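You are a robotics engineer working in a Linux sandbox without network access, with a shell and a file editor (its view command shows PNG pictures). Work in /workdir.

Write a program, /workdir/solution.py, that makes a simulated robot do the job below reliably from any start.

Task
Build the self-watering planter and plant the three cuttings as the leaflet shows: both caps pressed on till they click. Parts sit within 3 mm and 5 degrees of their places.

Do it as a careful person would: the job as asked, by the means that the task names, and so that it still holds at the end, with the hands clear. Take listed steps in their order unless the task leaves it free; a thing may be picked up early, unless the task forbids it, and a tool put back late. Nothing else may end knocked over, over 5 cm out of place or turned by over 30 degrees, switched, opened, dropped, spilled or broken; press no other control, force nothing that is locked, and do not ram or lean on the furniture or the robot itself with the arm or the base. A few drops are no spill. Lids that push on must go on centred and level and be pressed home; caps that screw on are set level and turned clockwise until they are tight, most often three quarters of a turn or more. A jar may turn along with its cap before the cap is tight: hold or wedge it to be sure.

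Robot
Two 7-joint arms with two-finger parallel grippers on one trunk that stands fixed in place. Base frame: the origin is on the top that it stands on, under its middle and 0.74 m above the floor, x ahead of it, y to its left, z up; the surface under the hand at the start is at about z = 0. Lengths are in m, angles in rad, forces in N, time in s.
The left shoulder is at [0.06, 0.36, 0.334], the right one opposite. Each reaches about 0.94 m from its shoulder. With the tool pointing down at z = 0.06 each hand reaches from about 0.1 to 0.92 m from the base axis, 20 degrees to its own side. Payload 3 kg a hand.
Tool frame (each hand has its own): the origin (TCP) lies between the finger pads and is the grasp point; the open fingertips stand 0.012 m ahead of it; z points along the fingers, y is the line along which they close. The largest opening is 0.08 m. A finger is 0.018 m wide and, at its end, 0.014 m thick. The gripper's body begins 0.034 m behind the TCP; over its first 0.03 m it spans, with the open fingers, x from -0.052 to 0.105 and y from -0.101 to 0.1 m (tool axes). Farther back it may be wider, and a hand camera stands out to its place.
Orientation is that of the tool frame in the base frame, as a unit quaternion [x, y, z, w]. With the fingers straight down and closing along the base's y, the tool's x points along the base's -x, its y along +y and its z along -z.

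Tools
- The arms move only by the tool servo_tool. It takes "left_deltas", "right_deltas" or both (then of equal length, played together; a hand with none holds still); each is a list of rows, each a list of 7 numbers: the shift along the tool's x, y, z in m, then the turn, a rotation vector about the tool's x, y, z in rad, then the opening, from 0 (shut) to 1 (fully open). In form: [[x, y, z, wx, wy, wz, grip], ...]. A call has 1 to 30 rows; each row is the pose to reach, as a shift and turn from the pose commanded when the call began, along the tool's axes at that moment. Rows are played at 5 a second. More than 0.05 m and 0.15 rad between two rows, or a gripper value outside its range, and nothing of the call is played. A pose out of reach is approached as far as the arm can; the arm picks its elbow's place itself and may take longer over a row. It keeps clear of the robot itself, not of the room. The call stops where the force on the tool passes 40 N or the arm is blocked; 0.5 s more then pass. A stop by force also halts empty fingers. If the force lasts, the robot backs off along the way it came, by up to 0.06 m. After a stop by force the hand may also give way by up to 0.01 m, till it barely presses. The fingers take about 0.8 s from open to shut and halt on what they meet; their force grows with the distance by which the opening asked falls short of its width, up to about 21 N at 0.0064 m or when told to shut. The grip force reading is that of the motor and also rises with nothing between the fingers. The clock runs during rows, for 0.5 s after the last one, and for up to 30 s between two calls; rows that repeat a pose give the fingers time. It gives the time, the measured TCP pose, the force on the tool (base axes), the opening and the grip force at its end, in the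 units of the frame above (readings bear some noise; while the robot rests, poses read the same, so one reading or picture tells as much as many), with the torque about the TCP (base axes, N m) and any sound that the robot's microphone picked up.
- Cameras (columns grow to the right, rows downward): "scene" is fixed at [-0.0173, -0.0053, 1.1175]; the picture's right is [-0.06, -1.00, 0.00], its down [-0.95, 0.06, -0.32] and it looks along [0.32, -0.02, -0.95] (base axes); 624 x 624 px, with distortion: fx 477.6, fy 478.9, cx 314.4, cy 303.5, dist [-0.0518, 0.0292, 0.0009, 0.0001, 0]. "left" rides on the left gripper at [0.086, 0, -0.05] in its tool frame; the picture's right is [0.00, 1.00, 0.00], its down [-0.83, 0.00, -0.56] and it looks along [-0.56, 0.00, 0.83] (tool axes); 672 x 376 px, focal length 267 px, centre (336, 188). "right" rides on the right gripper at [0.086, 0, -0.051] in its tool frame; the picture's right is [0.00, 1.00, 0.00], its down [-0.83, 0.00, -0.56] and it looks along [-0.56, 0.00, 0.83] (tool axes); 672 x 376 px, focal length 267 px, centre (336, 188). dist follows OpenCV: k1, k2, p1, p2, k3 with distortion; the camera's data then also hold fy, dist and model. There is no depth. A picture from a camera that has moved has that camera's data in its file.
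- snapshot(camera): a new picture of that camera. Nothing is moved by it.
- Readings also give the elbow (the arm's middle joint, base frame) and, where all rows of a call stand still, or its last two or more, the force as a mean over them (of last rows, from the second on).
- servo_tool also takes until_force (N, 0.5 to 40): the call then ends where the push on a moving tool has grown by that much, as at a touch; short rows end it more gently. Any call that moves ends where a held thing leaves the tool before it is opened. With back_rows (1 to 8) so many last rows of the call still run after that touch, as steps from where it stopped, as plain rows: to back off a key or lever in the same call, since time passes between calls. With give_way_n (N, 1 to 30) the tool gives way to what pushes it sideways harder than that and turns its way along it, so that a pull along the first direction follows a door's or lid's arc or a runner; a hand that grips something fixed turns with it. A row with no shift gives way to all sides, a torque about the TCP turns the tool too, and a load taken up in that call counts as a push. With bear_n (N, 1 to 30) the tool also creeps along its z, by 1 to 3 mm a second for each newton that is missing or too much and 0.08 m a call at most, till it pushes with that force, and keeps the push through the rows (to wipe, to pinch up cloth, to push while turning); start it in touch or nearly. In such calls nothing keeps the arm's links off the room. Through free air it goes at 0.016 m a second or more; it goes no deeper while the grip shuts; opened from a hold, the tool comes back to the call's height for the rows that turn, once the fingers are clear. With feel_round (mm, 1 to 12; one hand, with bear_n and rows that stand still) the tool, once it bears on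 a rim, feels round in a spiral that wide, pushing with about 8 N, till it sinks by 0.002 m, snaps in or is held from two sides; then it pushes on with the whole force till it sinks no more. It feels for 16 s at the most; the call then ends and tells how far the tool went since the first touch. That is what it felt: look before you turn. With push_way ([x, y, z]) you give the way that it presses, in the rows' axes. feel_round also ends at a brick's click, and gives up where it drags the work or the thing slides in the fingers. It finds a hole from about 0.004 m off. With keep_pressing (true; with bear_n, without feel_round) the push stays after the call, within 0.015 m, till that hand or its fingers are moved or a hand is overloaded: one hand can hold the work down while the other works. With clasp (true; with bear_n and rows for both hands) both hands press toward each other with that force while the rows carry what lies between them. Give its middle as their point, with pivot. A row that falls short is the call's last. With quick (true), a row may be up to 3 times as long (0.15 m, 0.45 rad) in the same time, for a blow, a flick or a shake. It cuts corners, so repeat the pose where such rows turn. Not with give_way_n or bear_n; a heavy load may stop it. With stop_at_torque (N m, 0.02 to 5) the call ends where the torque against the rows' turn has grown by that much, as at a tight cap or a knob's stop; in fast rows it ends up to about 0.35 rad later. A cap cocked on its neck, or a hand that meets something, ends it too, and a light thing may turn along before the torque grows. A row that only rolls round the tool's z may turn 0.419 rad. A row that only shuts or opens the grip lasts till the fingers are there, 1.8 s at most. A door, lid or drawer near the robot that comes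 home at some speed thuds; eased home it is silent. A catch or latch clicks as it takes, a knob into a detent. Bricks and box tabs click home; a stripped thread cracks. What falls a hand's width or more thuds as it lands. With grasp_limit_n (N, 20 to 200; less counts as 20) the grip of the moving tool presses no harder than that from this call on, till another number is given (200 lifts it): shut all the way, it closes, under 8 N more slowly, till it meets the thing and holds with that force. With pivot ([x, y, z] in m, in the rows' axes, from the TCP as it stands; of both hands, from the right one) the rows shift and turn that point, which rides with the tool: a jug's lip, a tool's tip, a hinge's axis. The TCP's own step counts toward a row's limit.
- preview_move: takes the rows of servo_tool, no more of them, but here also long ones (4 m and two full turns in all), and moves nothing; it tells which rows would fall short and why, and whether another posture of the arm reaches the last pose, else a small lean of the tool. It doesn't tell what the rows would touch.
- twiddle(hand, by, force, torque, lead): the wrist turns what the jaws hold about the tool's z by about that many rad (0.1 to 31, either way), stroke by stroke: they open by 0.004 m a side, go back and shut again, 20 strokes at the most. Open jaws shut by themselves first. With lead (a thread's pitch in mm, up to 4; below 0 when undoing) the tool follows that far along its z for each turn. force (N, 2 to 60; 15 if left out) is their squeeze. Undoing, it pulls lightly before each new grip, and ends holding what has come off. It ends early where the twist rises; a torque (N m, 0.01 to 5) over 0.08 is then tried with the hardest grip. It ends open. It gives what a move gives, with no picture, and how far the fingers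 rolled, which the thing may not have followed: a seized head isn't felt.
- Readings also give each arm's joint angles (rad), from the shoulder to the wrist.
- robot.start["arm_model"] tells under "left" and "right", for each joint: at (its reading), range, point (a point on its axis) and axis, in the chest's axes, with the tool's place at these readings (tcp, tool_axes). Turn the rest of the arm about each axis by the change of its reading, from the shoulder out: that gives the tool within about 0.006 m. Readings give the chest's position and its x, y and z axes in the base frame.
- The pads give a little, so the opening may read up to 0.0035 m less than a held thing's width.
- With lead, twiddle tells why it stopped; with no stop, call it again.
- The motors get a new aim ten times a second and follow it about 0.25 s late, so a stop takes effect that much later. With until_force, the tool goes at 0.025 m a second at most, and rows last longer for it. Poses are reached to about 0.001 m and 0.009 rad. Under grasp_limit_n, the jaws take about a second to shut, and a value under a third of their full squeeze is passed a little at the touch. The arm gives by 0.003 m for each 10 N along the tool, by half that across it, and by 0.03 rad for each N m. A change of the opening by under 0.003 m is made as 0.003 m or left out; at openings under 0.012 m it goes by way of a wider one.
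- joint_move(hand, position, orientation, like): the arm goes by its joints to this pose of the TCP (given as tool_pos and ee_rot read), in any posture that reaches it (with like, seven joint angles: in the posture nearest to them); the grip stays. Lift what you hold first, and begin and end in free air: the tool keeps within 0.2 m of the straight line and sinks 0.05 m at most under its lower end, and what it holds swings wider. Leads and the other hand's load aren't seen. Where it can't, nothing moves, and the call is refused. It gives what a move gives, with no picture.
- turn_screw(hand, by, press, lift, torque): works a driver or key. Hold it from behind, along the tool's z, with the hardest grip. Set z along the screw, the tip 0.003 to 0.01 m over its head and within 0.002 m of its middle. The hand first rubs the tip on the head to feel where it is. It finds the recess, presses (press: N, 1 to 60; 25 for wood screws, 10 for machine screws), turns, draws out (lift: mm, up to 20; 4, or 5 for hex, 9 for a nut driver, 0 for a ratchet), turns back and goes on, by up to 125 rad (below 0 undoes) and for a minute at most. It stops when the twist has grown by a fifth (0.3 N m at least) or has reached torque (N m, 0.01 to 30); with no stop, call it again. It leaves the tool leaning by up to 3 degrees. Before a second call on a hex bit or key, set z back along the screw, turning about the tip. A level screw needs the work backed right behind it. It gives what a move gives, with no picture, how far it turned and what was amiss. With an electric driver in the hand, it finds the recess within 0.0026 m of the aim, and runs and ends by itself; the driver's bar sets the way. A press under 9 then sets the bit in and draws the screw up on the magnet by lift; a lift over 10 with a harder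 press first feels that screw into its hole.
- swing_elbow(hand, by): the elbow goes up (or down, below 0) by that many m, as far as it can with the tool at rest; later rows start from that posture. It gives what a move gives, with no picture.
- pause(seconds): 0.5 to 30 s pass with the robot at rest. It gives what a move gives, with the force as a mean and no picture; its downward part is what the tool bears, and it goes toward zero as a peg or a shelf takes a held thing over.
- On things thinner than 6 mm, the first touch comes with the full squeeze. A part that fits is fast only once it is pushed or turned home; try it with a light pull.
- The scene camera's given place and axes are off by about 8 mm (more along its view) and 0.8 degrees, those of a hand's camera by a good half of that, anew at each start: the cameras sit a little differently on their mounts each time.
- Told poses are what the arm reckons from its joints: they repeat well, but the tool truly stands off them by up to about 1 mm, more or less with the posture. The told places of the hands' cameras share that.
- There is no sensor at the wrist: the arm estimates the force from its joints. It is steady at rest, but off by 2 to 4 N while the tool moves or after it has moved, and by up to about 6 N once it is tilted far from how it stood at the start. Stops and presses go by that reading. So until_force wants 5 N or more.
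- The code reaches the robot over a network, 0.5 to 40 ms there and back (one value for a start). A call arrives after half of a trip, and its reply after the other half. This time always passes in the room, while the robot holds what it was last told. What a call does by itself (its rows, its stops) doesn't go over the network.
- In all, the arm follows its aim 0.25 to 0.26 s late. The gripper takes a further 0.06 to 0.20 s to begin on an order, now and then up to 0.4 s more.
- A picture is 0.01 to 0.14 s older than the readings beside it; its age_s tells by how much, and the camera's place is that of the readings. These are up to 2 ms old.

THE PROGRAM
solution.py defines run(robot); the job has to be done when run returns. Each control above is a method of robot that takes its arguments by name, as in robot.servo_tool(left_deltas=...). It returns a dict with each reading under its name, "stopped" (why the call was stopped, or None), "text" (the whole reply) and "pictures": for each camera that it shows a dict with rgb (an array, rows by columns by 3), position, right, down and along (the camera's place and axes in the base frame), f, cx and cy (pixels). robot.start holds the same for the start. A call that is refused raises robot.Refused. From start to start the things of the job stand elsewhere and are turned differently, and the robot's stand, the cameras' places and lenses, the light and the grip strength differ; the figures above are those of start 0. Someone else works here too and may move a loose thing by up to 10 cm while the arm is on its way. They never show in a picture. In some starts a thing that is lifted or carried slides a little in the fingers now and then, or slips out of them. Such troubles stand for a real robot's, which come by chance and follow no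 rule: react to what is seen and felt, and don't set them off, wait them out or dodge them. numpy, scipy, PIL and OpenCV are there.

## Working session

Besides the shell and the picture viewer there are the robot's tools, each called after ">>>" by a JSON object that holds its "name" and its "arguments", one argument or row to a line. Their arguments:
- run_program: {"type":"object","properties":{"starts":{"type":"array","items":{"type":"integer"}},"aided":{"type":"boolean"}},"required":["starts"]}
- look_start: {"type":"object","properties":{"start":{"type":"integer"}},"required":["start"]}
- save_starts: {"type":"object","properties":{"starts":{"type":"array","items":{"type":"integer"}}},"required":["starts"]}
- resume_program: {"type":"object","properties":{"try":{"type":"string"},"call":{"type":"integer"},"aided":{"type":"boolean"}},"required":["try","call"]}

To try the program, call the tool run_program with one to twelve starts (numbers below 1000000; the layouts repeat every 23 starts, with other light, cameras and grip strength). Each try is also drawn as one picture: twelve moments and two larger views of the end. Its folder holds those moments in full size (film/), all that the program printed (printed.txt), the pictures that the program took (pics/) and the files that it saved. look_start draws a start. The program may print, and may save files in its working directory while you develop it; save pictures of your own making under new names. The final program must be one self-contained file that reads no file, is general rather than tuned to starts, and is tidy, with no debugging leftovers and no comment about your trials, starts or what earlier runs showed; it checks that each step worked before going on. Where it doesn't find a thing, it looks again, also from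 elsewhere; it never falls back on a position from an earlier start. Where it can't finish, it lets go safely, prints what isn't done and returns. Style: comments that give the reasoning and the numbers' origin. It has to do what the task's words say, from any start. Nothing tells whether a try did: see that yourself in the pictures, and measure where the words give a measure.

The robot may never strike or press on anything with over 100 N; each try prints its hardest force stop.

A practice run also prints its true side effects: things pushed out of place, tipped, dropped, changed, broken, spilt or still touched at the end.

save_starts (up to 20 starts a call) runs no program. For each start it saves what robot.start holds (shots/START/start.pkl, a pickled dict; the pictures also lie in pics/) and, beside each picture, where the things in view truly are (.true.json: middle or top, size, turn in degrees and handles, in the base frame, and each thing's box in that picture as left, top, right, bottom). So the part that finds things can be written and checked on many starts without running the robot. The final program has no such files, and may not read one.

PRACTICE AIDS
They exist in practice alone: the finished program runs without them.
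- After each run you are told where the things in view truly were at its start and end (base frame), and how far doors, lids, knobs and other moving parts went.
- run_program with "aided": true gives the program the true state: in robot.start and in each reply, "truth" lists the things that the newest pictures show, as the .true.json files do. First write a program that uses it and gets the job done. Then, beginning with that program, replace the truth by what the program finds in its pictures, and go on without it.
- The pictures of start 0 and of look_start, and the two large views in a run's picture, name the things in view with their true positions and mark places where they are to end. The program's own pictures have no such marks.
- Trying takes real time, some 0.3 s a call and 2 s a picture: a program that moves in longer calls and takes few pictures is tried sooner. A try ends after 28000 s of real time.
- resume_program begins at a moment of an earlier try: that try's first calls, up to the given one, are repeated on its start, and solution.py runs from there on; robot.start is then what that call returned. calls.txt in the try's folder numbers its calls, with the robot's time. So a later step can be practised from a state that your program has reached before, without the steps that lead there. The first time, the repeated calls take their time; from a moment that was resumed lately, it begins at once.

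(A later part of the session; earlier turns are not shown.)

>>> {"name": "run_program", "arguments": {
  "starts": [24,33,32,38,25,30,34,37],
  "aided": true
}}

```text
start 24: the program ran to its end; ended at 1269 s after 695 calls; force stops 0; side effects: none; picture: runs/024_start24/film.png
truly, at the start (base frame, m): planter deck middle [0.372, 0.606, 0.018], turned 75.0 degrees; inner pot middle [0.412, 0.361, 0.02], turned 152.0 degrees; pothos cutting middle [0.282, -0.336, 0.06], turned 37.0 degrees; wick middle [0.412, -0.324, 0.018], turned 98.0 degrees; inner pot middle [0.451, 0.249, 0.02], turned 153.0 degrees; pothos cutting middle [0.073, 0.104, 0.06], turned 121.0 degrees; wick middle [0.154, -0.206, 0.018], turned -5.0 degrees; inner pot middle [0.402, 0.158, 0.02], turned -93.0 degrees; pothos cutting middle [0.123, -0.037, 0.06], turned -175.0 degrees; gauge tube middle [0.522, -0.038, 0.048], turned -124.0 degrees; gauge float middle [0.235, -0.19, 0.058], turned -90.0 degrees; cane arch middle [0.415, -0.083, 0.092], turned -90.0 degrees; cane arch middle [0.415, -0.208, 0.092], turned -90.0 degrees; gauge cap middle [0.113, 0.641, 0.015], turned 63.0 degrees; leaflet middle [0.66, 0.148, 0.133], turned -90.0 degrees; parts board middle [0.33, -0.145, 0.015], turned -90.0 degrees
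truly, at the end (base frame, m): planter deck middle [0.294, 0.201, 0.071], turned -90.0 degrees; inner pot middle [0.412, 0.361, 0.02], turned 152.0 degrees; wick middle [0.287, 0.315, 0.026], turned -156.0 degrees; inner pot middle [0.451, 0.249, 0.02], turned 153.0 degrees; pothos cutting middle [0.073, 0.104, 0.06], turned 121.0 degrees; inner pot middle [0.402, 0.158, 0.02], turned -93.0 degrees; pothos cutting middle [0.123, -0.037, 0.06], turned -175.0 degrees; gauge tube middle [0.522, -0.038, 0.048], turned -124.0 degrees; gauge float middle [0.235, -0.19, 0.058], turned -90.0 degrees; cane arch middle [0.415, -0.083, 0.092], turned -90.0 degrees; filler cap middle [0.195, 0.296, 0.01], turned 85.0 degrees; gauge cap middle [0.113, 0.641, 0.015], turned 63.0 degrees; planter trough middle [0.295, 0.2, 0.03], turned -90.0 degrees
Trouble: the right hand was stopped: out of reach.
Trouble: no grip is to be had on the filler cap.
Trouble: no grip is to be had on the filler cap.
Trouble: no grip is to be had on the filler cap.
Trouble: no grip is to be had on the filler cap.
Trouble: no grip is to be had on the filler cap.
Trouble: no grip is to be had on the filler cap.
Trouble: no grip is to be had on the filler cap.
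~~^^^^^^
  File "solution.py", line 2252, in advance
    raise Trouble(f"no grip is to be had on the {step.shape.name}")
<run_path>.Trouble: no grip is to be had on the filler cap

During handling of the above exception, another exception occurred:

Traceback (most recent call last):
  File "solution.py", line 2391, in run
    try: _run(Spy(robot))
         ~~~~^^^^^^^^^^^^
  File "solution.py", line 2312, in run
    builder.build()
    ~~~~~~~~~~~~~^^
  File "solution.py", line 2295, in build
    self.report(trouble)
    ~~~~~~~~~~~^^^^^^^^^
  File "solution.py", line 2212, in report
    note('TROUBLE', trouble); Dev.trouble()  # DEV
                              ~~~~~~~~~~~^^
  File "solution.py", line 2385, in _trouble
    if Dev.troubles > 7: raise RuntimeError('dev cap on troubles')
                         ^^^^^^^^^^^^^^^^^^^^^^^^^^^^^^^^^^^^^^^^^
RuntimeError: dev cap on troubles

start 33: the program ran to its end; ended at 732 s after 477 calls; force stops 5, the hardest at 47 N; side effects: none; picture: runs/024_start33/film.png
truly, at the start (base frame, m): planter deck middle [0.296, 0.505, 0.018], turned 171.0 degrees; wick middle [0.138, -0.114, 0.018], turned -28.0 degrees; inner pot middle [0.181, 0.271, 0.02], turned -84.0 degrees; pothos cutting middle [0.453, 0.108, 0.06], turned 175.0 degrees; wick middle [0.305, -0.299, 0.018], turned 81.0 degrees; inner pot middle [0.411, 0.363, 0.02], turned 9.0 degrees; pothos cutting middle [0.163, 0.098, 0.06], turned -27.0 degrees; wick middle [0.486, -0.04, 0.018], turned 157.0 degrees; inner pot middle [0.436, 0.253, 0.02], turned 113.0 degrees; pothos cutting middle [0.539, -0.292, 0.06], turned -4.0 degrees; gauge tube middle [0.428, 0.05, 0.048], turned 154.0 degrees; gauge float middle [0.197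, -0.181, 0.058], turned -92.0 degrees; cane arch middle [0.38, -0.08, 0.092], turned -92.0 degrees; cane arch middle [0.376, -0.205, 0.092], turned -92.0 degrees; gauge cap middle [0.372, 0.64, 0.015], turned -134.0 degrees; leaflet middle [0.651, 0.123, 0.133], turned -93.0 degrees
truly, at the end (base frame, m): planter deck middle [0.602, 0.395, 0.02], turned 1.0 degrees; wick middle [0.287, 0.225, 0.026], turned -15.0 degrees; inner pot middle [0.693, -0.231, 0.02], turned 126.0 degrees; pothos cutting middle [0.453, 0.108, 0.06], turned 175.0 degrees; wick middle [0.287, 0.135, 0.026], turned 174.0 degrees; inner pot middle [0.41, 0.365, 0.02], turned 10.0 degrees; pothos cutting middle [0.163, 0.098, 0.06], turned -27.0 degrees; wick middle [0.287, 0.315, 0.026], turned 175.0 degrees; inner pot middle [0.436, 0.253, 0.02], turned 113.0 degrees; pothos cutting middle [0.539, -0.292, 0.06], turned -4.0 degrees; gauge tube middle [0.428, 0.05, 0.048], turned 154.0 degrees; gauge float middle [0.197, -0.181, 0.058], turned -92.0 degrees; cane arch middle [0.38, -0.08, 0.092], turned -92.0 degrees; cane arch middle [0.376, -0.205, 0.092], turned -92.0 degrees; filler cap middle [0.15, 0.67, 0.01], turned 90.0 degrees; gauge cap middle [0.372, 0.64, 0.015], turned -134.0 degrees
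Trouble: the left hand was stopped: stopped (left hand): the force on the tool passed its limit at 40 N (the readings are from after the stop); the commanded pose is now the measured one.
Trouble: the left hand was stopped: stopped (left hand): the force on the tool passed its limit at 40 N (the readings are from after the stop); the commanded pose is now the measured one.
Trouble: the left hand was stopped: stopped (left hand): the force on the tool passed its limit at 47 N (the readings are from after the stop); the commanded pose is now the measured one.
Trouble: the left hand was stopped: stopped (left hand): the force on the tool passed its limit at 45 N (the readings are from after the stop); the commanded pose is now the measured one.
Trouble: the left hand was stopped: stopped in row 2 (left hand): the force on the tool passed its limit at 42 N (the readings are from after the stop); the commanded pose is now the measured one.
Trouble: no grip is to be had on the deck.
Trouble: a part slipped out of the left hand.
Trouble: the fingers did not close on the deck.
^^^^^^
  File "solution.py", line 2052, in pick
    raise Trouble(f"the fingers did not close on the {thing.shape.name}")
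<run_path>.Trouble: the fingers did not close on the deck

During handling of the above exception, another exception occurred:

Traceback (most recent call last):
  File "solution.py", line 2391, in run
    try: _run(Spy(robot))
         ~~~~^^^^^^^^^^^^
  File "solution.py", line 2312, in run
    builder.build()
    ~~~~~~~~~~~~~^^
  File "solution.py", line 2295, in build
    self.report(trouble)
    ~~~~~~~~~~~^^^^^^^^^
  File "solution.py", line 2212, in report
    note('TROUBLE', trouble); Dev.trouble()  # DEV
                              ~~~~~~~~~~~^^
  File "solution.py", line 2385, in _trouble
    if Dev.troubles > 7: raise RuntimeError('dev cap on troubles')
                         ^^^^^^^^^^^^^^^^^^^^^^^^^^^^^^^^^^^^^^^^^
RuntimeError: dev cap on troubles

start 32: the program ran to its end; ended at 1497 s after 909 calls; force stops 0; side effects: none; picture: runs/024_start32/film.png
truly, at the start (base frame, m): planter deck middle [0.267, 0.208, 0.018], turned 5.0 degrees; inner pot middle [0.429, 0.045, 0.02], turned 109.0 degrees; pothos cutting middle [0.449, -0.445, 0.06], turned 91.0 degrees; wick middle [0.455, -0.544, 0.018], turned 55.0 degrees; inner pot middle [0.434, -0.054, 0.02], turned -18.0 degrees; pothos cutting middle [0.004, -0.564, 0.06], turned 76.0 degrees; inner pot middle [0.38, -0.207, 0.02], turned 85.0 degrees; pothos cutting middle [0.323, -0.624, 0.06], turned -57.0 degrees; gauge tube middle [0.096, -0.496, 0.048], turned -154.0 degrees; cane arch middle [0.365, -0.382, 0.092], turned -90.0 degrees; cane arch middle [0.365, -0.507, 0.092], turned -90.0 degrees; filler cap middle [0.201, 0.336, 0.01], turned 166.0 degrees; gauge cap middle [0.282, 0.336, 0.015], turned 128.0 degrees; leaflet middle [0.599, -0.188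, 0.133], turned -89.0 degrees; parts board middle [0.28, -0.445, 0.015], turned -90.0 degrees; planter trough middle [0.245, -0.1, 0.03], turned -90.0 degrees
truly, at the end (base frame, m): planter deck middle [0.246, -0.101, 0.071], turned -90.0 degrees; inner pot middle [0.238, 0.014, 0.06], turned -179.0 degrees; pothos cutting middle [0.239, -0.078, 0.104], turned -90.0 degrees; inner pot middle [0.238, -0.076, 0.06], turned -55.0 degrees; pothos cutting middle [0.238, 0.012, 0.104], turned -90.0 degrees; inner pot middle [0.238, -0.166, 0.06], turned -124.0 degrees; pothos cutting middle [0.239, -0.167, 0.104], turned -90.0 degrees; gauge tube middle [0.218, -0.241, 0.056], turned -39.0 degrees; cane arch middle [0.291, 0.004, 0.152], turned -90.0 degrees; cane arch middle [0.294, -0.136, 0.153], turned 90.0 degrees; filler cap middle [0.274, -0.241, 0.077], turned -143.0 degrees; gauge cap middle [0.218, -0.241, 0.114], turned 47.0 degrees
Trouble: the left hand was stopped: out of reach.
Trouble: the left hand was stopped: out of reach.
Trouble: something is not where it was.
The planter is built and planted.

start 38: the program ran to its end; ended at 2109 s after 1195 calls; force stops 0; side effects: none; picture: runs/024_start38/film.png
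truly, at the start (base frame, m): planter deck middle [0.483, 0.095, 0.018], turned -172.0 degrees; wick middle [0.198, -0.238, 0.018], turned 33.0 degrees; inner pot middle [0.453, -0.043, 0.02], turned 106.0 degrees; pothos cutting middle [0.23, -0.74, 0.06], turned -142.0 degrees; wick middle [0.441, -0.369, 0.018], turned 106.0 degrees; inner pot middle [0.242, 0.039, 0.02], turned 30.0 degrees; pothos cutting middle [0.122, -0.644, 0.06], turned 59.0 degrees; wick middle [0.172, -0.424, 0.018], turned 84.0 degrees; inner pot middle [0.472, -0.299, 0.02], turned 166.0 degrees; pothos cutting middle [0.501, -0.728, 0.06], turned 10.0 degrees; gauge tube middle [0.129, -0.508, 0.048], turned 40.0 degrees; gauge float middle [0.256, -0.586, 0.058], turned -86.0 degrees; cane arch middle [0.429, -0.467, 0.092], turned -86.0 degrees; cane arch middle [0.437, -0.591, 0.092], turned -86.0 degrees; filler cap middle [0.244, 0.326, 0.01], turned 179.0 degrees; gauge cap middle [0.134, 0.124, 0.015], turned 111.0 degrees
truly, at the end (base frame, m): planter deck middle [0.296, -0.201, 0.071], turned -90.0 degrees; inner pot middle [0.287, -0.177, 0.06], turned 48.0 degrees; pothos cutting middle [0.296, 0.105, 0.06], turned -30.0 degrees; inner pot middle [0.288, -0.085, 0.06], turned -2.0 degrees; pothos cutting middle [0.287, -0.088, 0.104], turned -90.0 degrees; wick middle [0.287, -0.265, 0.026], turned 65.0 degrees; inner pot middle [0.288, -0.266, 0.06], turned -137.0 degrees; pothos cutting middle [0.287, -0.18, 0.104], turned -89.0 degrees; gauge tube middle [0.267, -0.341, 0.056], turned 123.0 degrees; cane arch middle [0.342, -0.096, 0.152], turned 90.0 degrees; cane arch middle [0.342, -0.236, 0.152], turned -90.0 degrees; filler cap middle [0.324, -0.341,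 0.077], turned -146.0 degrees; gauge cap middle [0.267, -0.341, 0.114], turned -74.0 degrees
Trouble: a part slipped out of the right hand.
Trouble: a part slipped out of the right hand.
Trouble: the cutting has slid too far in the fingers.
Trouble: something is not where it was.
solution.py:675: RuntimeWarning: invalid value encountered in cast
  cells = (batch[:, :3, :3] @ points.T.astype(np.float32) + batch[:, :3, 3:]).astype(np.int32)
Trouble: no grip is to be had on the cutting.
Trouble: the cutting is not to be found.
Not done: cutting.

start 25: the program ran to its end; ended at 1194 s after 751 calls; force stops 0; side effects: none; picture: runs/024_start25/film.png
truly, at the start (base frame, m): planter deck middle [0.4, 0.496, 0.018], turned 0.0 degrees; wick middle [0.132, -0.057, 0.018], turned -101.0 degrees; inner pot middle [0.414, 0.262, 0.02], turned 30.0 degrees; pothos cutting middle [0.128, 0.163, 0.06], turned -4.0 degrees; wick middle [0.539, -0.087, 0.018], turned 0.0 degrees; inner pot middle [0.422, 0.38, 0.02], turned -178.0 degrees; pothos cutting middle [0.321, -0.146, 0.065], turned -5.0 degrees; wick middle [0.07, -0.228, 0.018], turned 77.0 degrees; inner pot middle [0.489, 0.081, 0.02], turned -166.0 degrees; pothos cutting middle [0.534, -0.259, 0.06], turned 145.0 degrees; gauge tube middle [0.098, 0.042, 0.048], turned 172.0 degrees; gauge float middle [0.235, -0.19, 0.058], turned -90.0 degrees; cane arch middle [0.415, -0.083, 0.092], turned -90.0 degrees; cane arch middle [0.415, -0.208, 0.092], turned -90.0 degrees; filler cap middle [0.339, 0.637, 0.01], turned -70.0 degrees; leaflet middle [0.652, 0.174, 0.133], turned -88.0 degrees
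truly, at the end (base frame, m): planter deck middle [0.295, 0.199, 0.071], turned -90.0 degrees; wick middle [0.287, 0.315, 0.026], turned 15.0 degrees; inner pot middle [0.288, 0.314, 0.06], turned 60.0 degrees; pothos cutting middle [0.288, 0.221, 0.104], turned -90.0 degrees; inner pot middle [0.288, 0.223, 0.06], turned 101.0 degrees; pothos cutting middle [0.287, 0.311, 0.104], turned -91.0 degrees; inner pot middle [0.287, 0.135, 0.06], turned 109.0 degrees; pothos cutting middle [0.288, 0.134, 0.104], turned -90.0 degrees; gauge tube middle [0.267, 0.059, 0.056], turned -148.0 degrees; gauge float middle [0.266, 0.059, 0.065], turned -80.0 degrees; cane arch middle [0.341, 0.304, 0.153], turned 90.0 degrees; cane arch middle [0.342, 0.164, 0.153], turned -90.0 degrees; filler cap middle [0.322, 0.059, 0.077], turned 110.0 degrees; gauge cap middle [0.266, 0.059, 0.114], turned -96.0 degrees
The planter is built and planted.

start 30: the program ran to its end; ended at 1467 s after 863 calls; force stops 0; side effects: none; picture: runs/024_start30/film.png
truly, at the start (base frame, m): planter deck middle [0.379, 0.4, 0.018], turned 4.0 degrees; wick middle [0.167, 0.147, 0.018], turned -63.0 degrees; inner pot middle [0.488, 0.137, 0.02], turned 20.0 degrees; pothos cutting middle [0.318, -0.153, 0.065], turned -22.0 degrees; wick middle [0.145, -0.268, 0.018], turned 121.0 degrees; inner pot middle [0.488, 0.011, 0.02], turned -14.0 degrees; pothos cutting middle [0.096, -0.147, 0.06], turned -2.0 degrees; wick middle [0.103, -0.094, 0.018], turned 95.0 degrees; inner pot middle [0.408, -0.015, 0.02], turned 176.0 degrees; pothos cutting middle [0.248, -0.376, 0.06], turned 114.0 degrees; gauge tube middle [0.504, -0.219, 0.048], turned 123.0 degrees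; gauge float middle [0.227, -0.279, 0.058], turned -92.0 degrees; cane arch middle [0.411, -0.178, 0.092], turned -92.0 degrees; cane arch middle [0.407, -0.303, 0.092], turned -92.0 degrees; filler cap middle [0.147, 0.1, 0.01], turned -101.0 degrees; gauge cap middle [0.421, 0.562, 0.015], turned -108.0 degrees
truly, at the end (base frame, m): planter deck middle [0.293, 0.101, 0.071], turned -90.0 degrees; inner pot middle [0.286, 0.216, 0.06], turned 165.0 degrees; pothos cutting middle [0.286, 0.214, 0.104], turned -90.0 degrees; inner pot middle [0.286, 0.035, 0.06], turned 132.0 degrees; pothos cutting middle [0.287, 0.034, 0.104], turned -89.0 degrees; inner pot middle [0.286, 0.126, 0.06], turned 98.0 degrees; pothos cutting middle [0.286, 0.124, 0.104], turned -88.0 degrees; gauge tube middle [0.266, -0.039, 0.056], turned 3.0 degrees; gauge float middle [0.266, -0.038, 0.065], turned -90.0 degrees; cane arch middle [0.338, 0.206, 0.152], turned -90.0 degrees; cane arch middle [0.339, 0.066, 0.152], turned -90.0 degrees; filler cap middle [0.322, -0.039, 0.078], turned -147.0 degrees; gauge cap middle [0.266, -0.039, 0.114], turned 17.0 degrees
Trouble: the left hand was stopped: out of reach.
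Trouble: the left hand was stopped: out of reach.
Trouble: the left hand was stopped: out of reach.
The planter is built and planted.

start 34: the program ran to its end; ended at 1272 s after 811 calls; force stops 0; side effects: none; picture: runs/024_start34/film.png
truly, at the start (base frame, m): planter deck middle [0.42, 0.405, 0.018], turned 2.0 degrees; wick middle [0.335, -0.448, 0.018], turned -128.0 degrees; pothos cutting middle [0.057, -0.211, 0.06], turned -64.0 degrees; wick middle [0.431, -0.025, 0.018], turned 76.0 degrees; inner pot middle [0.425, 0.052, 0.02], turned 12.0 degrees; pothos cutting middle [0.584, -0.313, 0.06], turned 101.0 degrees; wick middle [0.4, -0.425, 0.018], turned 79.0 degrees; inner pot middle [0.499, -0.085, 0.02], turned 171.0 degrees; pothos cutting middle [0.322, -0.33, 0.065], turned 10.0 degrees; gauge tube middle [0.505, -0.23, 0.048], turned -138.0 degrees; gauge float middle [0.235, -0.29, 0.058], turned -90.0 degrees; cane arch middle [0.415, -0.183, 0.092], turned -90.0 degrees; cane arch middle [0.415, -0.308, 0.092], turned -90.0 degrees; filler cap middle [0.411, 0.257, 0.01], turned 14.0 degrees; gauge cap middle [0.324, 0.558, 0.015], turned 155.0 degrees; leaflet middle [0.653, 0.012, 0.133], turned -92.0 degrees
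truly, at the end (base frame, m): planter deck middle [0.294, 0.099, 0.071], turned -90.0 degrees; inner pot middle [0.285, 0.214, 0.06], turned 146.0 degrees; pothos cutting middle [0.284, 0.031, 0.104], turned -90.0 degrees; inner pot middle [0.286, 0.124, 0.06], turned -86.0 degrees; pothos cutting middle [0.284, 0.122, 0.104], turned -90.0 degrees; inner pot middle [0.286, 0.034, 0.06], turned -94.0 degrees; pothos cutting middle [0.283, 0.213, 0.104], turned -89.0 degrees; gauge tube middle [0.266, -0.04, 0.056], turned 65.0 degrees; cane arch middle [0.34, 0.205, 0.152], turned -90.0 degrees; cane arch middle [0.338, 0.064, 0.153], turned -90.0 degrees; filler cap middle [0.322, -0.041, 0.077], turned 105.0 degrees; gauge cap middle [0.266, -0.04, 0.114], turned -6.0 degrees
The planter is built and planted.

start 37: the program ran to its end; ended at 2144 s after 1426 calls; force stops 0; side effects: none; picture: runs/024_start37/film.png
truly, at the start (base frame, m): planter deck middle [0.323, 0.431, 0.018], turned -10.0 degrees; wick middle [0.022, -0.166, 0.018], turned -90.0 degrees; inner pot middle [0.455, 0.263, 0.02], turned 178.0 degrees; pothos cutting middle [0.075, -0.152, 0.06], turned -73.0 degrees; wick middle [0.603, -0.277, 0.018], turned 158.0 degrees; inner pot middle [0.416, 0.124, 0.02], turned -166.0 degrees; pothos cutting middle [0.524, -0.218, 0.06], turned -110.0 degrees; wick middle [0.106, -0.03, 0.018], turned 138.0 degrees; inner pot middle [0.466, 0.031, 0.02], turned -51.0 degrees; pothos cutting middle [0.416, -0.064, 0.06], turned -179.0 degrees; gauge tube middle [0.425, -0.385, 0.048], turned 71.0 degrees; gauge float middle [0.241, -0.277, 0.058], turned -90.0 degrees; cane arch middle [0.421, -0.169, 0.092],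 turned -90.0 degrees; cane arch middle [0.421, -0.294, 0.092], turned -90.0 degrees; filler cap middle [0.284, 0.63, 0.01], turned -115.0 degrees; gauge cap middle [0.193, 0.591, 0.015], turned -20.0 degrees
truly, at the end (base frame, m): planter deck middle [0.296, 0.099, 0.071], turned -90.0 degrees; inner pot middle [0.288, 0.034, 0.06], turned 62.0 degrees; pothos cutting middle [0.288, 0.031, 0.104], turned -89.0 degrees; inner pot middle [0.288, 0.215, 0.06], turned 147.0 degrees; pothos cutting middle [0.286, 0.213, 0.104], turned -90.0 degrees; inner pot middle [0.288, 0.123, 0.06], turned -94.0 degrees; pothos cutting middle [0.289, 0.121, 0.104], turned -89.0 degrees; gauge tube middle [0.268, -0.041, 0.056], turned -58.0 degrees; cane arch middle [0.341, 0.204, 0.152], turned -90.0 degrees; cane arch middle [0.342, 0.064, 0.152], turned -90.0 degrees; filler cap middle [0.323, -0.041, 0.078], turned 161.0 degrees; gauge cap middle [0.268, -0.041, 0.114], turned 20.0 degrees
Trouble: something is not where it was.
Trouble: something is not where it was.
Trouble: no grip is to be had on the cutting.
 File "solution.py", line 1663, in find
    candidates = [(twin, merit) for pose, merit in search(shape, evidence, random) for twin in twins_of(shape, pose)
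                                                   ~~~~~~^^^^^^^^^^^^^^^^^^^^^^^^^
  File "solution.py", line 1562, in search
    draws[:, :3] = evidence.best_points(count, random) - (poses[:, :3, :3] @ probes)[..., 0] - poses[:, :3, 3]
                   ~~~~~~~~~~~~~~~~~~~~^^^^^^^^^^^^^^^
  File "solution.py", line 1521, in best_points
    cells = np.argwhere(say >= say.max() - 0.4 * abs(say.max()))
                               ~~~~~~~^^
    return umr_maximum(a, axis, None, out, keepdims, initial, where)
ValueError: zero-size array to reduction operation maximum which has no identity
```

```bash
cd /workdir; dev/lg 024 33 p 190 "find \|  sits" | tail -60
```

```text
[349s #242]   fed True [ 0.6  0.5 -1.1] [ 0.6 -0.8  3. ]
[357s #247] PLAN wick left [ 137.1 -115.8   18. ] g 0 p19y-18 p19y-5 1.45 True
[402s #278]   fed True [-0.5  0.1 -0.2] [-0.2 -2.2  1.6]
[410s #283] PLAN wick left [ 304.6 -299.4   18. ] g 0 p13y-96 p13y-3 0.27 True
[454s #311]   fed True [ 0.4 -0.3 -0.2] [0.3 0.  1.5]
[462s #316] PLAN pot right [180.4 270.6  20. ] g 0 p-17y150 p-17y-0 2.77 [ 693. -230.    0.]
[518s #347]   fed True [ 0.8 -0.3 -0.7] [2.2 1.4 0.1]
[526s #352] PLAN deck left [295.9 503.7  18. ] g 0 p28y81 p28y80 2.39 [693. 630.   0.]
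[569s #371] STOP joint_move stopped (left hand): the force on the tool passed its limit at 40 N (the readings are from after the stop); the commanded pose is now the me
[569s #371] TROUBLE the left hand was stopped: stopped (left hand): the force on the tool passed its limit at 40 N (the readings are from after the stop); the commanded pose is now the measu
[571s #372] STOP joint_move stopped (left hand): the force on the tool passed its limit at 40 N (the readings are from after the stop); the commanded pose is now the me
[571s #372] TROUBLE the left hand was stopped: stopped (left hand): the force on the tool passed its limit at 40 N (the readings are from after the stop); the commanded pose is now the measu
[572s #373] STOP joint_move stopped (left hand): the force on the tool passed its limit at 47 N (the readings are from after the stop); the commanded pose is now the me
[572s #373] TROUBLE the left hand was stopped: stopped (left hand): the force on the tool passed its limit at 47 N (the readings are from after the stop); the commanded pose is now the measu
[580s #376] STOP joint_move stopped (left hand): the force on the tool passed its limit at 45 N (the readings are from after the stop); the commanded pose is now the me
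[580s #376] TROUBLE the left hand was stopped: stopped (left hand): the force on the tool passed its limit at 45 N (the readings are from after the stop); the commanded pose is now the measu
[588s #382] STOP servo_tool stopped in row 2 (left hand): the force on the tool passed its limit at 42 N (the readings are from after the stop); the commanded pose is n
[588s #382] TROUBLE the left hand was stopped: stopped in row 2 (left hand): the force on the tool passed its limit at 42 N (the readings are from after the stop); the commanded pose is now 
[588s #382] TROUBLE no grip is to be had on the deck
[603s #391]   fed True [-1.1 -0.2  4.9] [-7.7  0.6 -1.5]
[605s #392] SOUND servo_tool heard: thud stops so far: 5, the hardest at 47 N
[648s #422] inspect deck 5 [683. 717.  13.] 2.12/0.64@682,716,13/1 1.60/0.64@682,715,18/0 [ 0.7  0.8 -0.8] tilt 1.3/1 yaw 76.3/76.0
[648s #422] PLAN deck left [682.7 716.8  13.2] g 0 p35y166 p34y-0 0.39 True
[678s #441] STOP joint_move stopped (left hand): the held thing left the tool; the commanded pose is now the measured one
[678s #441] SOUND joint_move heard: thud stops so far: 5, the hardest at 47 N stopped (left hand): the held t
[678s #441] TROUBLE a part slipped out of the left hand
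[701s #458] PLAN deck left [553.4 396.   40.3] g 0 p-15y91 p-17y180 1.43 True
[732s #477] TROUBLE the fingers did not close on the deck
[732s #477] Traceback (most recent call last):
  File "solution.py", line 2286, in build
    self.advance(step)
    ~~~~~~~~~~~~^^^^^^
  File "solution.py", line 2261, in advance
    self.pick(plan)
    ~~~~~~~~~^^^^^^
  File "solution.py", line 2052, in pick
    raise Trouble(f"the fingers did not close on the {thing.shape.name}")
<run_path>.Trouble: the fingers did not close on the deck

During handling of the above exception, another exception occurred:

Traceback (most recent call last):
  File "solution.py", line 2391, in run
    try: _run(Spy(robot))
         ~~~~^^^^^^^^^^^^
  File "solution.py", line 2312, in run
    builder.build()
    ~~~~~~~~~~~~~^^
  File "solution.py", line 2295, in build
    self.report(trouble)
    ~~~~~~~~~~~^^^^^^^^^
  File "solution.py", line 2212, in report
    note('TROUBLE', trouble); Dev.trouble()  # DEV
                              ~~~~~~~~~~~^^
  File "solution.py", line 2385, in _trouble
    if Dev.troubles > 7: raise RuntimeError('dev cap on troubles')
                         ^^^^^^^^^^^^^^^^^^^^^^^^^^^^^^^^^^^^^^^^^
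RuntimeError: dev cap on troubles

[732s #477] cpu 203.92 MB 359
```

```bash
cd /workdir && dev/lg 024 38 p 190 "find \|  sits" | tail -70
```

```text
[1756s #1038] NOWAY right [ 2.2  0.6  0.   2.1 -1.7  1.7 -0.4] [ 0.9  0.1  0.   2.1 -0.1  1.2 -0.5]
[1756s #1038]   view failed the right arm finds no free way
[1756s #1038] NOWAY right [ 2.2  0.6  0.   2.1 -1.7  1.7 -0.4] [ 0.9 -0.   0.   2.2  0.   0.9 -0.5]
[1756s #1038]   view failed the right arm finds no free way
[1756s #1038] NOWAY right [ 2.2  0.6  0.   2.1 -1.7  1.7 -0.4] [-0.  -0.5  0.   1.5 -0.   2.1 -0. ]
[1756s #1038]   view failed the right arm finds no free way
[1756s #1038] NOWAY right [ 2.2  0.6  0.   2.1 -1.7  1.7 -0.4] [-0.  -0.5  0.   1.5 -0.   2.1 -0. ]
[1756s #1038]   view failed the right arm finds no free way
[1756s #1038]   no view [381.1 -23.4 350. ]
[1756s #1038] NOWAY right [ 2.2  0.6  0.   2.1 -1.7  1.7 -0.4] [ 1.3 -0.4  0.   2.7  0.5  1.   1. ]
[1756s #1038]   view failed the right arm finds no free way
[1756s #1038] NOWAY right [ 2.2  0.6  0.   2.1 -1.7  1.7 -0.4] [ 1.4 -0.4  0.   2.6  0.2  1.2  0.6]
[1756s #1038]   view failed the right arm finds no free way
[1756s #1038] NOWAY right [ 2.2  0.6  0.   2.1 -1.7  1.7 -0.4] [ 1.4 -0.5  0.   1.5 -0.   2.1 -0. ]
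[1756s #1038]   view failed the right arm finds no free way
[1756s #1038] NOWAY right [ 2.2  0.6  0.   2.1 -1.7  1.7 -0.4] [ 1.4 -0.5  0.   1.5 -0.   2.1 -0. ]
[1756s #1038]   view failed the right arm finds no free way
[1756s #1038]   no view [ 31.3 -26.1 350. ]
[1756s #1038] NOWAY right [ 2.2  0.6  0.   2.1 -1.7  1.7 -0.4] [-0.  -0.5  0.   1.5 -0.   2.1 -0. ]
[1756s #1038]   view failed the right arm finds no free way
[1756s #1038] NOWAY right [ 2.2  0.6  0.   2.1 -1.7  1.7 -0.4] [-0.  -0.5  0.   1.5 -0.   2.1 -0. ]
[1756s #1038]   view failed the right arm finds no free way
[1790s #1040] NOWAY right [ 2.2  0.6  0.   2.1 -1.7  1.7 -0.4] [1.5 0.1 0.  1.8 0.2 1.2 1.4]
[1790s #1040]   view failed the right arm finds no free way
[1790s #1040] NOWAY right [ 2.2  0.6  0.   2.1 -1.7  1.7 -0.4] [1.1 0.4 0.  1.8 0.7 1.5 0.9]
[1790s #1040]   view failed the right arm finds no free way
[1790s #1040]   no view [-57.3 308.1 350. ]
[1806s #1042] NOWAY right [ 2.2  0.6  0.   2.1 -1.7  1.7 -0.4] [ 1.2  0.7  0.   1.2 -0.   1.3 -0.7]
[1806s #1042]   view failed the right arm finds no free way
[1806s #1042] NOWAY right [ 2.2  0.6  0.   2.1 -1.7  1.7 -0.4] [ 1.2  0.6  0.   1.3 -0.1  1.3 -1. ]
[1806s #1042]   view failed the right arm finds no free way
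[1806s #1042] NOWAY right [ 2.2  0.6  0.   2.1 -1.7  1.7 -0.4] [-0.  -0.5  0.   1.5 -0.   2.1 -0. ]
[1806s #1042]   view failed the right arm finds no free way
[1806s #1042] NOWAY right [ 2.2  0.6  0.   2.1 -1.7  1.7 -0.4] [-0.  -0.5  0.   1.5 -0.   2.1 -0. ]
[1806s #1042]   view failed the right arm finds no free way
[1806s #1042]   no view [368.5 244.6 350. ]
[1838s #1043] NOWAY right [ 2.2  0.6  0.   2.1 -1.7  1.7 -0.4] [ 1.   0.9  0.   0.9 -0.5  1.1 -1.8]
[1838s #1043]   view failed the right arm finds no free way
[1838s #1043] NOWAY right [ 2.2  0.6  0.   2.1 -1.7  1.7 -0.4] [ 1.   0.8  0.   1.3 -0.7  0.7 -1.9]
[1838s #1043]   view failed the right arm finds no free way
[1838s #1043] NOWAY right [ 2.2  0.6  0.   2.1 -1.7  1.7 -0.4] [-0.  -0.5  0.   1.5 -0.   2.1 -0. ]
[1838s #1043]   view failed the right arm finds no free way
[1838s #1043] NOWAY right [ 2.2  0.6  0.   2.1 -1.7  1.7 -0.4] [-0.  -0.5  0.   1.5 -0.   2.1 -0. ]
[1838s #1043]   view failed the right arm finds no free way
[1838s #1043]   no view [589.9 298.7 350. ]
[1838s #1043] NOWAY right [ 2.2  0.6  0.   2.1 -1.7  1.7 -0.4] [-1.6 -0.3  0.   2.5  0.   1.  -2.1]
[1838s #1043]   view failed the right arm finds no free way
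[1979s #1127]   no view [-230576.3  108398.9    5440. ]
[1979s #1127]   no view [-230670.5  108303.7    5440. ]
[1979s #1127]   no view [-230609.1  108184.7    5440. ]
[1979s #1127]   no view [-230476.9  108206.4    5440. ]
[1979s #1127]   no view [-230456.7  108338.8    5440. ]
[1979s #1127] inspect cutting 0 None  [-230844.9  108374.5    5184.2] tilt 0.0/0 yaw -25.1/-90.0
[2064s #1186] NOWAY left [ 1.3 -0.5  0.   1.5  0.   2.1 -0. ] [ 2.5 -0.4  0.   2.8  0.   1.8  0. ]
[2064s #1186]   view failed the left arm finds no free way
[2064s #1186] NOWAY left [ 1.3 -0.5  0.   1.5  0.   2.1 -0. ] [ 2.6 -0.5  0.   2.8 -0.   1.8 -0. ]
[2064s #1186]   view failed the left arm finds no free way
[2064s #1186] NOWAY right [ 0.  -0.5  0.   1.5 -0.   2.1  0. ] [ 2.2  0.2  0.   2.2 -1.1  1.3 -0.7]
[2064s #1186]   view failed the right arm finds no free way
[2064s #1186] NOWAY right [ 0.  -0.5  0.   1.5 -0.   2.1  0. ] [ 2.3  0.3  0.   2.1 -1.8  0.9 -0.8]
[2064s #1186]   view failed the right arm finds no free way
[2064s #1186]   no view [-47.9 289.6 350. ]
[2102s #1193]   no view [-5.6e+10  2.5e+10  1.1e+09]
[2102s #1193]   no view [-5.6e+10  2.5e+10  1.1e+09]
[2102s #1193]   no view [-5.6e+10  2.5e+10  1.1e+09]
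[2102s #1193]   no view [-5.6e+10  2.5e+10  1.1e+09]
[2102s #1193]   no view [-5.6e+10  2.5e+10  1.1e+09]
[2102s #1193] inspect cutting 0 None  [-5.6e+10  2.5e+10  1.1e+09] tilt 0.0/0 yaw -24.4/-30.0
[2102s #1193] TROUBLE the cutting is not to be found
[2109s #1195] cpu 1287.11 MB 468
```

```bash
cd /workdir && cat dev/lg; grep -n "PLAN\|TROUBLE\|MISSED\|STOP\|SOUND\|inspect\|find " runs/024_start38/log.txt | cut -c1-200 | sed -n '22,200p' | grep -v "snap" | tail -52
```

```text
#!/bin/bash
# dev/lg run start 'sed range' [width] [extra grep -v]
grep -v "  hold\|  measure\|  width\|view cost\|arrived\|  posture\|  TRUE\|${5:-zzzz}" /workdir/runs/$1_start$2/log.txt | cut -c1-${4:-170} | sed -n "${3:-p}"
118:[251s #181] inspect gauge cap 7 [134. 124.  15.] 1.83/0.44@133,124,15/88 1.54/0.44@134,121,15/90 [-0.2  0.5  0.4] tilt 88.7/90
119:[251s #181] PLAN wick left [ 198.3 -237.9   18. ] g 0 p1y-176 p1y-52 0.31 True
141:[301s #213] PLAN wick right [ 440.1 -369.3   18. ] g 0 p18y34 p18y54 0.51 True
164:[344s #243] PLAN wick left [ 171.4 -424.1   18. ] g 0 p-30y-171 p-30y170 7.05 True
185:[418s #273] PLAN deck left [483.3  94.2  18. ] g 0 p4y-82 p4y-0 0.09 True
210:[472s #311] PLAN filler cap right [244.7 325.5  10. ] g 0 p30y8 p30y45 0.45 True
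234:[551s #365] PLAN pot left [242.5  38.6  20. ] g 0 p-1y-61 p-1y-91 0.18 True
254:[593s #394] PLAN pot right [454.2 -43.5  20. ] g 0 p23y152 p23y94 0.99 True
271:[637s #424] PLAN pot left [ 472.8 -299.5   20. ] g 0 p0y-116 p0y-60 0.19 True
290:[689s #455] PLAN gauge tube right [ 128.3 -508.1   47.5] g 1 p46y-50 p46y34 1.90 True
307:[750s #487] PLAN gauge float right [ 255.4 -586.9   52.5] g 0 p45y-116 p45y-17 1.70 True
330:[804s #517] PLAN gauge cap right [133.8 124.5  15.4] g 0 p19y111 p-70y106 1.69 True
363:[903s #576] PLAN cane arch right [ 428.  -467.3   92. ] g 0 p4y-86 p4y90 0.04 True
380:[952s #609] PLAN cane arch right [ 436.6 -592.3   92.8] g 0 p16y94 p16y90 0.09 True
397:[993s #638] PLAN cutting right [ 120.9 -645.4   60. ] g 0 p40y-61 p40y149 0.37 True
417:[1046s #670] PLAN cutting right [ 499.7 -728.4   60. ] g 0 p-11y-76 p-11y-177 1.50 True
435:[1106s #704] PLAN cutting right [ 232.6 -740.2   60. ] g 0 p1y-38 p1y-135 1.73 [296. 103.   0.]
445:[1144s #725] STOP joint_move stopped (right hand): the held thing left the tool; the commanded pose is now the measured one
447:[1144s #725] TROUBLE a part slipped out of the right hand
458:[1164s #742] find cutting [531. -51.  22.] False 1.57/0.41@531,-51,21/84 1.11/0.38@491,-58,60/0 [-0.7 -2.1  1.7] tilt 84.3/84 yaw 97.3/95.0
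469:[1194s #766] inspect cutting 5 [532. -50.  22.] 1.58/0.44@531,-49,21/84 [-0.  -0.8  1.9] tilt 84.1/84 yaw 94.2/95.0
470:[1194s #766] PLAN cutting right [532.  -49.8  21.9] g 0 p22y-173 p22y174 4.12 [236.4 106.5  15.7]
481:[1245s #782] STOP joint_move stopped (right hand): the held thing left the tool; the commanded pose is now the measured one
482:[1245s #782] TROUBLE a part slipped out of the right hand
494:[1274s #804] find cutting [316.  89.  18.] False 1.65/0.42@316,88,17/92 0.96/0.30@281,114,60/0 [-0.9 -1.5  1.7] tilt 92.7/93 yaw 53.2/54.0
505:[1312s #832] inspect cutting 5 [316.  88.  18.] 1.74/0.46@315,88,17/92 [-1.1 -1.5  1.6] tilt 93.0/93 yaw 53.3/54.0
506:[1312s #832] PLAN cutting right [315.9  88.5  17.6] g 0 p26y143 p26y-157 4.66 [240.8  79.7  20.7]
527:[1382s #862] PLAN cutting right [296.  100.8  17.6] g 0 p52y24 p-42y-74 4.86 [296. 103.   0.]
544:[1454s #895] PLAN cutting left [296.7 101.6  60. ] g 0 p33y-104 p33y153 0.64 True
561:[1494s #923] TROUBLE the cutting has slid too far in the fingers
585:[1546s #965] inspect cutting 5 [295. 106.  60.] 1.94/0.48@295,106,60/0 [-2.6  5.9 22.2] tilt 0.0/0 yaw -24.7/-30.0
586:[1546s #965] PLAN cutting left [293.4 110.9  82.2] g 0 p-13y65 p-12y-9 2.04 True
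588:[1564s #971]   MISSED cutting [293.4 110.9  82.2] [-2.6  5.9 22.2] tilt 0.0/0 yaw -24.7/-30.0
590:[1564s #971] TROUBLE something is not where it was
599:[1584s #989] find cutting [295. 106.  60.] False 1.89/0.44@295,106,60/0 [-18.   15.2  53.1] tilt 0.0/0 yaw -24.6/-30.0
610:[1615s #1014] inspect cutting 5 [295. 105.  60.] 1.91/0.48@295,105,60/0 [-468.3  223.5  161.5] tilt 0.0/0 yaw -24.3/-30.0
611:[1615s #1014] TROUBLE no grip is to be had on the cutting
658:[1724s #1036] inspect cutting 2 None  [-468.3  223.5  161.5] tilt 0.0/0 yaw -24.3/-30.0
830:[1838s #1043] find cutting None None  None
870:[1979s #1127] find cutting [296. 106.  60.] False 1.73/0.41@296,106,60/0 [-230844.9  108374.5    5184.2] tilt 0.0/0 yaw -25.1/-90.0
876:[1979s #1127] inspect cutting 0 None  [-230844.9  108374.5    5184.2] tilt 0.0/0 yaw -25.1/-90.0
919:[2102s #1193] find cutting [295. 106.  60.] False 1.77/0.49@294,105,60/0 [-5.6e+10  2.5e+10  1.1e+09] tilt 0.0/0 yaw -24.4/-30.0
925:[2102s #1193] inspect cutting 0 None  [-5.6e+10  2.5e+10  1.1e+09] tilt 0.0/0 yaw -24.4/-30.0
926:[2102s #1193] TROUBLE the cutting is not to be found
```

```bash
cd /workdir && cat src/f_find.py
```

```text
# ----------------------------------------------------------------------------- finding things

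def set_gains(arm, views):
    """Sets the camera's gains by the table, whose dull green fills most of the views."""
    pixels = np.vstack([cv2.blur(view.rgb, (4, 4))[::4, ::4].reshape(-1, 3) for view in views])
    tones = np.log(pixels + float(DARK)) @ TONES
    table = (np.abs(tones - COLOURS["table"][:3]) < [1, 0.09, 0.12]).all(1)
    if table.mean() > 0.05:
        arm.gains = (TABLE_RGB / np.median(pixels[table], 0)).astype(np.float32)


class Evidence:
    """What the views say of a colour at each point of a lattice over an area of the table: up to
    1 for each view that shows it there, down to -1 for each that shows just what the map has behind
    that point. Views in which the map's things or the robot hide the point have no say."""

    STEP = np.array([3, 3, 6]) * MM

    def __init__(self, views, colour, things, table, area, height=0.2):
        self.corner = np.r_[area[0], 0.003]
        size = np.ceil((np.r_[area[1], height] - self.corner) / self.STEP).astype(int)
        self.votes, self.voters = np.zeros((2, *size[::-1]), np.float32)
        xs, ys = np.arange(size[0], dtype=np.float32), np.arange(size[1], dtype=np.float32)[:, None]
        for view in views:
            depths, backdrop, borders = view.backdrop(things, table)
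            say = view.likeness(colour) - backdrop * (colour != "table")
            say[borders & (say > 0)] *= 0.5     # where two colours blur, they may pass for a third
            layers = np.dstack([say, depths + 0.002])
            lens = np.array([[view.focal, 0, view.centre[0]], [0, view.focal, view.centre[1]], [0, 0, 1]])
            to_pixels = lens @ (inverse(view.pose) @ pose_of(self.corner, np.diag(self.STEP)))[:3]
            for level in range(size[2]):
                warp = np.c_[to_pixels[:, :2], to_pixels[:, 2:] @ [level, 1]].astype(np.float32)
                said, limit = cv2.split(cv2.warpPerspective(
                    layers, warp, tuple(size[:2]), flags=cv2.WARP_INVERSE_MAP | cv2.INTER_NEAREST))
                depth = warp[2, 0] * xs + (warp[2, 1] * ys + warp[2, 2])
                seen = (depth > 0.03) & (depth < limit)
                self.votes[level] += said * seen
                self.voters[level] += seen

    def at(self, poses, points):
        """The votes and the voters at a thing's points, in a row for each of its poses. Outside
        the lattice all speaks against it."""
        points = points @ poses[:, :3, :3].swapaxes(1, 2) + poses[:, None, :3, 3]
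        cells = np.moveaxis((points - self.corner) / self.STEP, -1, 0)[::-1]
        cells[0] = cells[0].clip(0)
        return map_coordinates(self.votes, cells, order=1, cval=-1), map_coordinates(self.voters, cells, order=1, cval=2)

    def merits(self, poses, probes, halo=()):
        """For each pose the mean say at the probes, less what speaks for the colour in the halo.
        What few views see counts for less."""
        votes, voters = self.at(poses, probes)
        merits = votes.mean(1) / (voters.mean(1) + 0.7)
        if len(halo):
            votes, voters = self.at(poses, halo)
            merits -= (votes.clip(0) / (voters + 0.7)).mean(1)
        return merits

    def best_points(self, count, random):
        """Points drawn from those with the best say."""
        say = self.votes / (self.voters + 1.5)
        cells = np.argwhere(say >= say.max() - 0.4 * abs(say.max()))
        return self.corner + cells[random.integers(len(cells), size=count), ::-1] * self.STEP


def table_edges(views):
    """The corners of the table (least and greatest x and y), as far as the views show it."""
    area = np.array([[-0.1, -1.2], [1.2, 1.2]])
    evidence = Evidence(views, "table", [], area, area, 0.004)
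    green = (evidence.votes[0] > 0.4 * np.maximum(evidence.voters[0], 1)).astype(np.uint8)
    cells = np.argwhere(cv2.morphologyEx(green, cv2.MORPH_OPEN, np.ones((15, 15))))[:, ::-1]
    if not len(cells):
        raise Trouble("the table is not to be seen")
    corners = area[0] + np.array([cells.min(0), cells.max(0)]) * Evidence.STEP[:2]
    corners[0, 0] = min(corners[0, 0], -0.03)       # the near edge lies behind the robot's feet
    return corners


def search(shape, evidence, random, count=6000):
    """The poses of the shape that the evidence bears out best, and how well each.

    A candidate is the x and y of its middle, its height over the table, and its heading, tilt
    and spin. Heights and tilts below 0 count as 0: most things stand upright on the table, so any
    other pose has to be borne out a little better. What is not picked up is always upright, and
    the leaflet faces the robot.
    """
    def poses_of(draws):
        lift, tilt = draws[:, [2, 4]].clip(0, [0.2, 0.3 if shape is DECK else np.pi]).T * bool(shape.grips)
        heading = 0.7 * np.sin(draws[:, 3]) - np.pi / 2 if shape is LEAFLET else draws[:, 3]
        poses = turns_about(2, heading) @ turns_about(1, tilt) @ turns_about(2, draws[:, 5] * (tilt > 0))
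        lowest = (poses[:, 2, :3] @ shape.corners.T).min(1)
        return moved(poses, np.c_[draws[:, :2] - poses[:, :2, :3] @ shape.middle, lift - lowest])

    def merits(draws):
        return evidence.merits(poses_of(draws), shape.probes, shape.halo) - 0.04 * (draws[:, [2, 4]] > 0).sum(1)

    # Each first candidate has one of its probes on a point with a good say.
    draws = np.c_[np.zeros((count, 3)), random.uniform(-np.pi, np.pi, (count, 3))]
    draws[::4, 4] = np.pi / 2
    draws[:, 4] *= bool(shape.grips) and shape is not DECK
    poses = poses_of(draws)
    probes = shape.probes[random.integers(len(shape.probes), size=count), :, None]
    draws[:, :3] = evidence.best_points(count, random) - (poses[:, :3, :3] @ probes)[..., 0] - poses[:, :3, 3]
    draws[random.uniform(size=count) < 0.6, 2] = -0.01
    merit = merits(draws)
    changes = np.r_[np.full(3, 0.002 + 0.1 * shape.extent), 0.15 if shape.large else 0.3, 0.2, 0.3]
    for generation in range(12):
        # Of those at about the same spot, the best few of each tilt stay, so that rivals live on.
        keep, crowd = [], max(4 - generation // 2, 1)
        for k in np.argsort(-merit):
            alike = ((np.linalg.norm(draws[keep, :2] - draws[k, :2], axis=1) < shape.extent)
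                     & (np.abs(draws[keep, 4].clip(0) - max(draws[k, 4], 0)) < 0.5))
            keep += [k] * bool(alike.sum() < crowd)
            if len(keep) >= 8 * crowd:
                break
        changed = draws[keep, None] + 0.8 ** generation * changes * random.normal(size=(len(keep), 50, 6))
        if shape.large:     # a long thing fits nearly as well when it is slid along itself
            changed[:, 30:] = draws[keep, None]
            changed[:, 30:, :2] += poses_of(draws[keep])[:, None, :2, 0] * random.uniform(-0.12, 0.12, (len(keep), 20, 1))
        changed[:, 0] = draws[keep]
        changed[draws[keep, 4] <= 0, :, 4] = 0
        found = merits(changed.reshape(-1, 6)).reshape(len(keep), -1)
        draws, merit = changed[np.arange(len(keep)), found.argmax(1)], found.max(1)
    best = [k for k in np.argsort(-merit)[:5] if merit[k] > max(merit.max() - 0.15, 0.12)]
    return zip(poses_of(draws)[best], merit[best])


def settle(thing, views, others):
    """Fits a thing that is roughly found to its edges. Returns the share of them that is there."""
    free = bool(thing.shape.grips)
    for reach in (0.01, 0.005) if thing.shape.large else (0.005,):
        spin = reach / max(thing.shape.extent, 0.02)
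        spread = np.r_[reach, reach, free * np.array([0.003, 0.05, 0.05]), spin]
        support = align(thing, views, others, spread, reach)[0]
    # What is nearly upright, or nearly on the table, is taken to be so, unless that fits clearly worse.
    askew = -1, None
    if tilt_of(thing.pose) < 0.15:
        askew = support - 0.12, thing.pose
        thing.pose = moved(thing.set_down(thing.middle * [1, 1, 0], True), thing.bottom * UP)
    on_table = thing.bottom < 0.0025
    thing.pose = moved(thing.pose, -thing.bottom * on_table * UP)
    spread = [0.002, 0.002, 0.002 * (not on_table), 0, 0, 0.05 * (thing.shape.turns or not thing.standing)]
    plain = align(thing, views, others, spread, 0.003)[0], thing.pose
    support, thing.pose = plain if plain[0] > askew[0] else askew
    return support


def twins_of(shape, pose):
    """The poses that colour alone does not tell from this one."""
    twists = (turns_about(2, np.arange(4) * np.pi / 2) if shape is BOARD else
              turns_about(2, [0, np.pi]) if shape in (TROUGH, DECK) else
              turns_about(0, [0] if shape in (LEAFLET, ARCH, CUTTING) else [0, np.pi]))
    return pose @ moved(twists, shape.middle) @ pose_of(-shape.middle)


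def spin_by_leaves(cutting, views, others, table):
    leaves = Evidence(views, "leaf", others, table, cutting.middle[:2] + [[-0.08], [0.08]])
    blades = np.vstack([piece.skin for piece in CUTTING.pieces if piece.colour == "leaf"])
    spun = cutting.pose @ turns_about(2, np.arange(90) * 4 * DEG)
    cutting.pose = spun[leaves.merits(spun, blades).argmax()]


def mouth_shown(cap, views, others):
    """The clear cap's outline is nearly the same either way round. But the rim of its mouth, from
    11 mm out, is a tenth darker than what lies within, and its closed end is plain. Above 0 if
    the views show such a rim where this pose has the mouth, below 0 if they show none."""
    inner, rim = (placed(cap.pose, ring(radius * MM, [0, 0, 0], 60)) for radius in (9, 12.3))
    steps, weights = [0.0], [0.3]
    for view in views:
        facing = unit(cap.pose[:3, 3] - view.pose[:3, 3]) @ cap.pose[:3, 2]
        seen = view.sees(rim, others)
        if facing > 0.2 and seen.any():
            within, outside = view.sample(view.tones, view.pixels(np.array([inner[seen], rim[seen]])))[..., 0]
            steps += list((within - outside).clip(-0.15, 0.15) - 0.04)      # glints are clipped
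            weights += [facing ** 2] * seen.sum()
    return np.average(steps, weights=weights)


def calibrate(trough, views):
    """Measures the trough, and how far each camera stands off its told place, in views of the
    trough from several sides. Which way round it stands shows only now."""
    arms, trials = list({view.arm: None for view in views}), []
    for pose in twins_of(TROUGH, trough.pose):
        trough.pose, supports = pose, []
        for arm in arms:
            arm.camera_error = np.eye(4)
        for shift, reach, both in ((0.006, 0.016, False), (0.003, 0.008, False), (0.002, 0.003, True)):
            supports = [align(trough, [view for view in views if both or view.arm is arm], [],
                              [shift, shift, 0, 0, 0, 0.02], reach, calibrate=arm)[0] for arm in arms]
        trials.append((min(supports), trough.pose, [arm.camera_error for arm in arms]))
    support, trough.pose, errors = max(trials, key=lambda trial: trial[0])
    for arm, error in zip(arms, errors):
        arm.camera_error = error
    return support


def find(shape, views, things, table, area, random, likely=None):
    """A thing of this shape that the views show in the area and that is not among the things on
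    the map; or None. Both its colour and its edges have to be there. Against a pose that is
    likely beforehand, any other has to fit much better."""
    evidence = Evidence(views, shape.colour, things, table, area, 0.03 if shape is LEAFLET else max(shape.height + 0.08, 0.15))
    best, best_merit = None, 0.8
    find.log = []  # DEV
    candidates = [(twin, merit) for pose, merit in search(shape, evidence, random) for twin in twins_of(shape, pose)
                  if twin[2, 2] > -0.7 or shape not in (ARCH, CUTTING, FLOAT)]      # these cannot stand on their heads
    if likely is not None:
        candidates.append((likely, evidence.merits(likely[None], shape.probes, shape.halo)[0] + 0.15))
    for pose, merit in candidates:
        thing = Thing(shape, pose)
        if shape is CUTTING:
            spin_by_leaves(thing, views, things, table)
        # A thing is rather upright than on its side, and rather so than upside down.
        whole = 2 * merit + settle(thing, views, things) + 0.05 * thing.pose[2, 2]
        if shape is GAUGE_CAP:
            whole += 3 * mouth_shown(thing, views, things)
        find.log.append((whole, merit, *thing.middle / MM, tilt_of(thing.pose) / DEG))  # DEV
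        if whole > best_merit:
            best, best_merit = thing, whole
    if best:
        # From afar, only plain cases are taken for sure. Leaves and the clear cap's mouth need a close look.
        best.sure = shape.large or (best_merit > 1.3 and tilt_of(best.pose) < 0.01 and shape not in (CUTTING, GAUGE_CAP))
    return best
```

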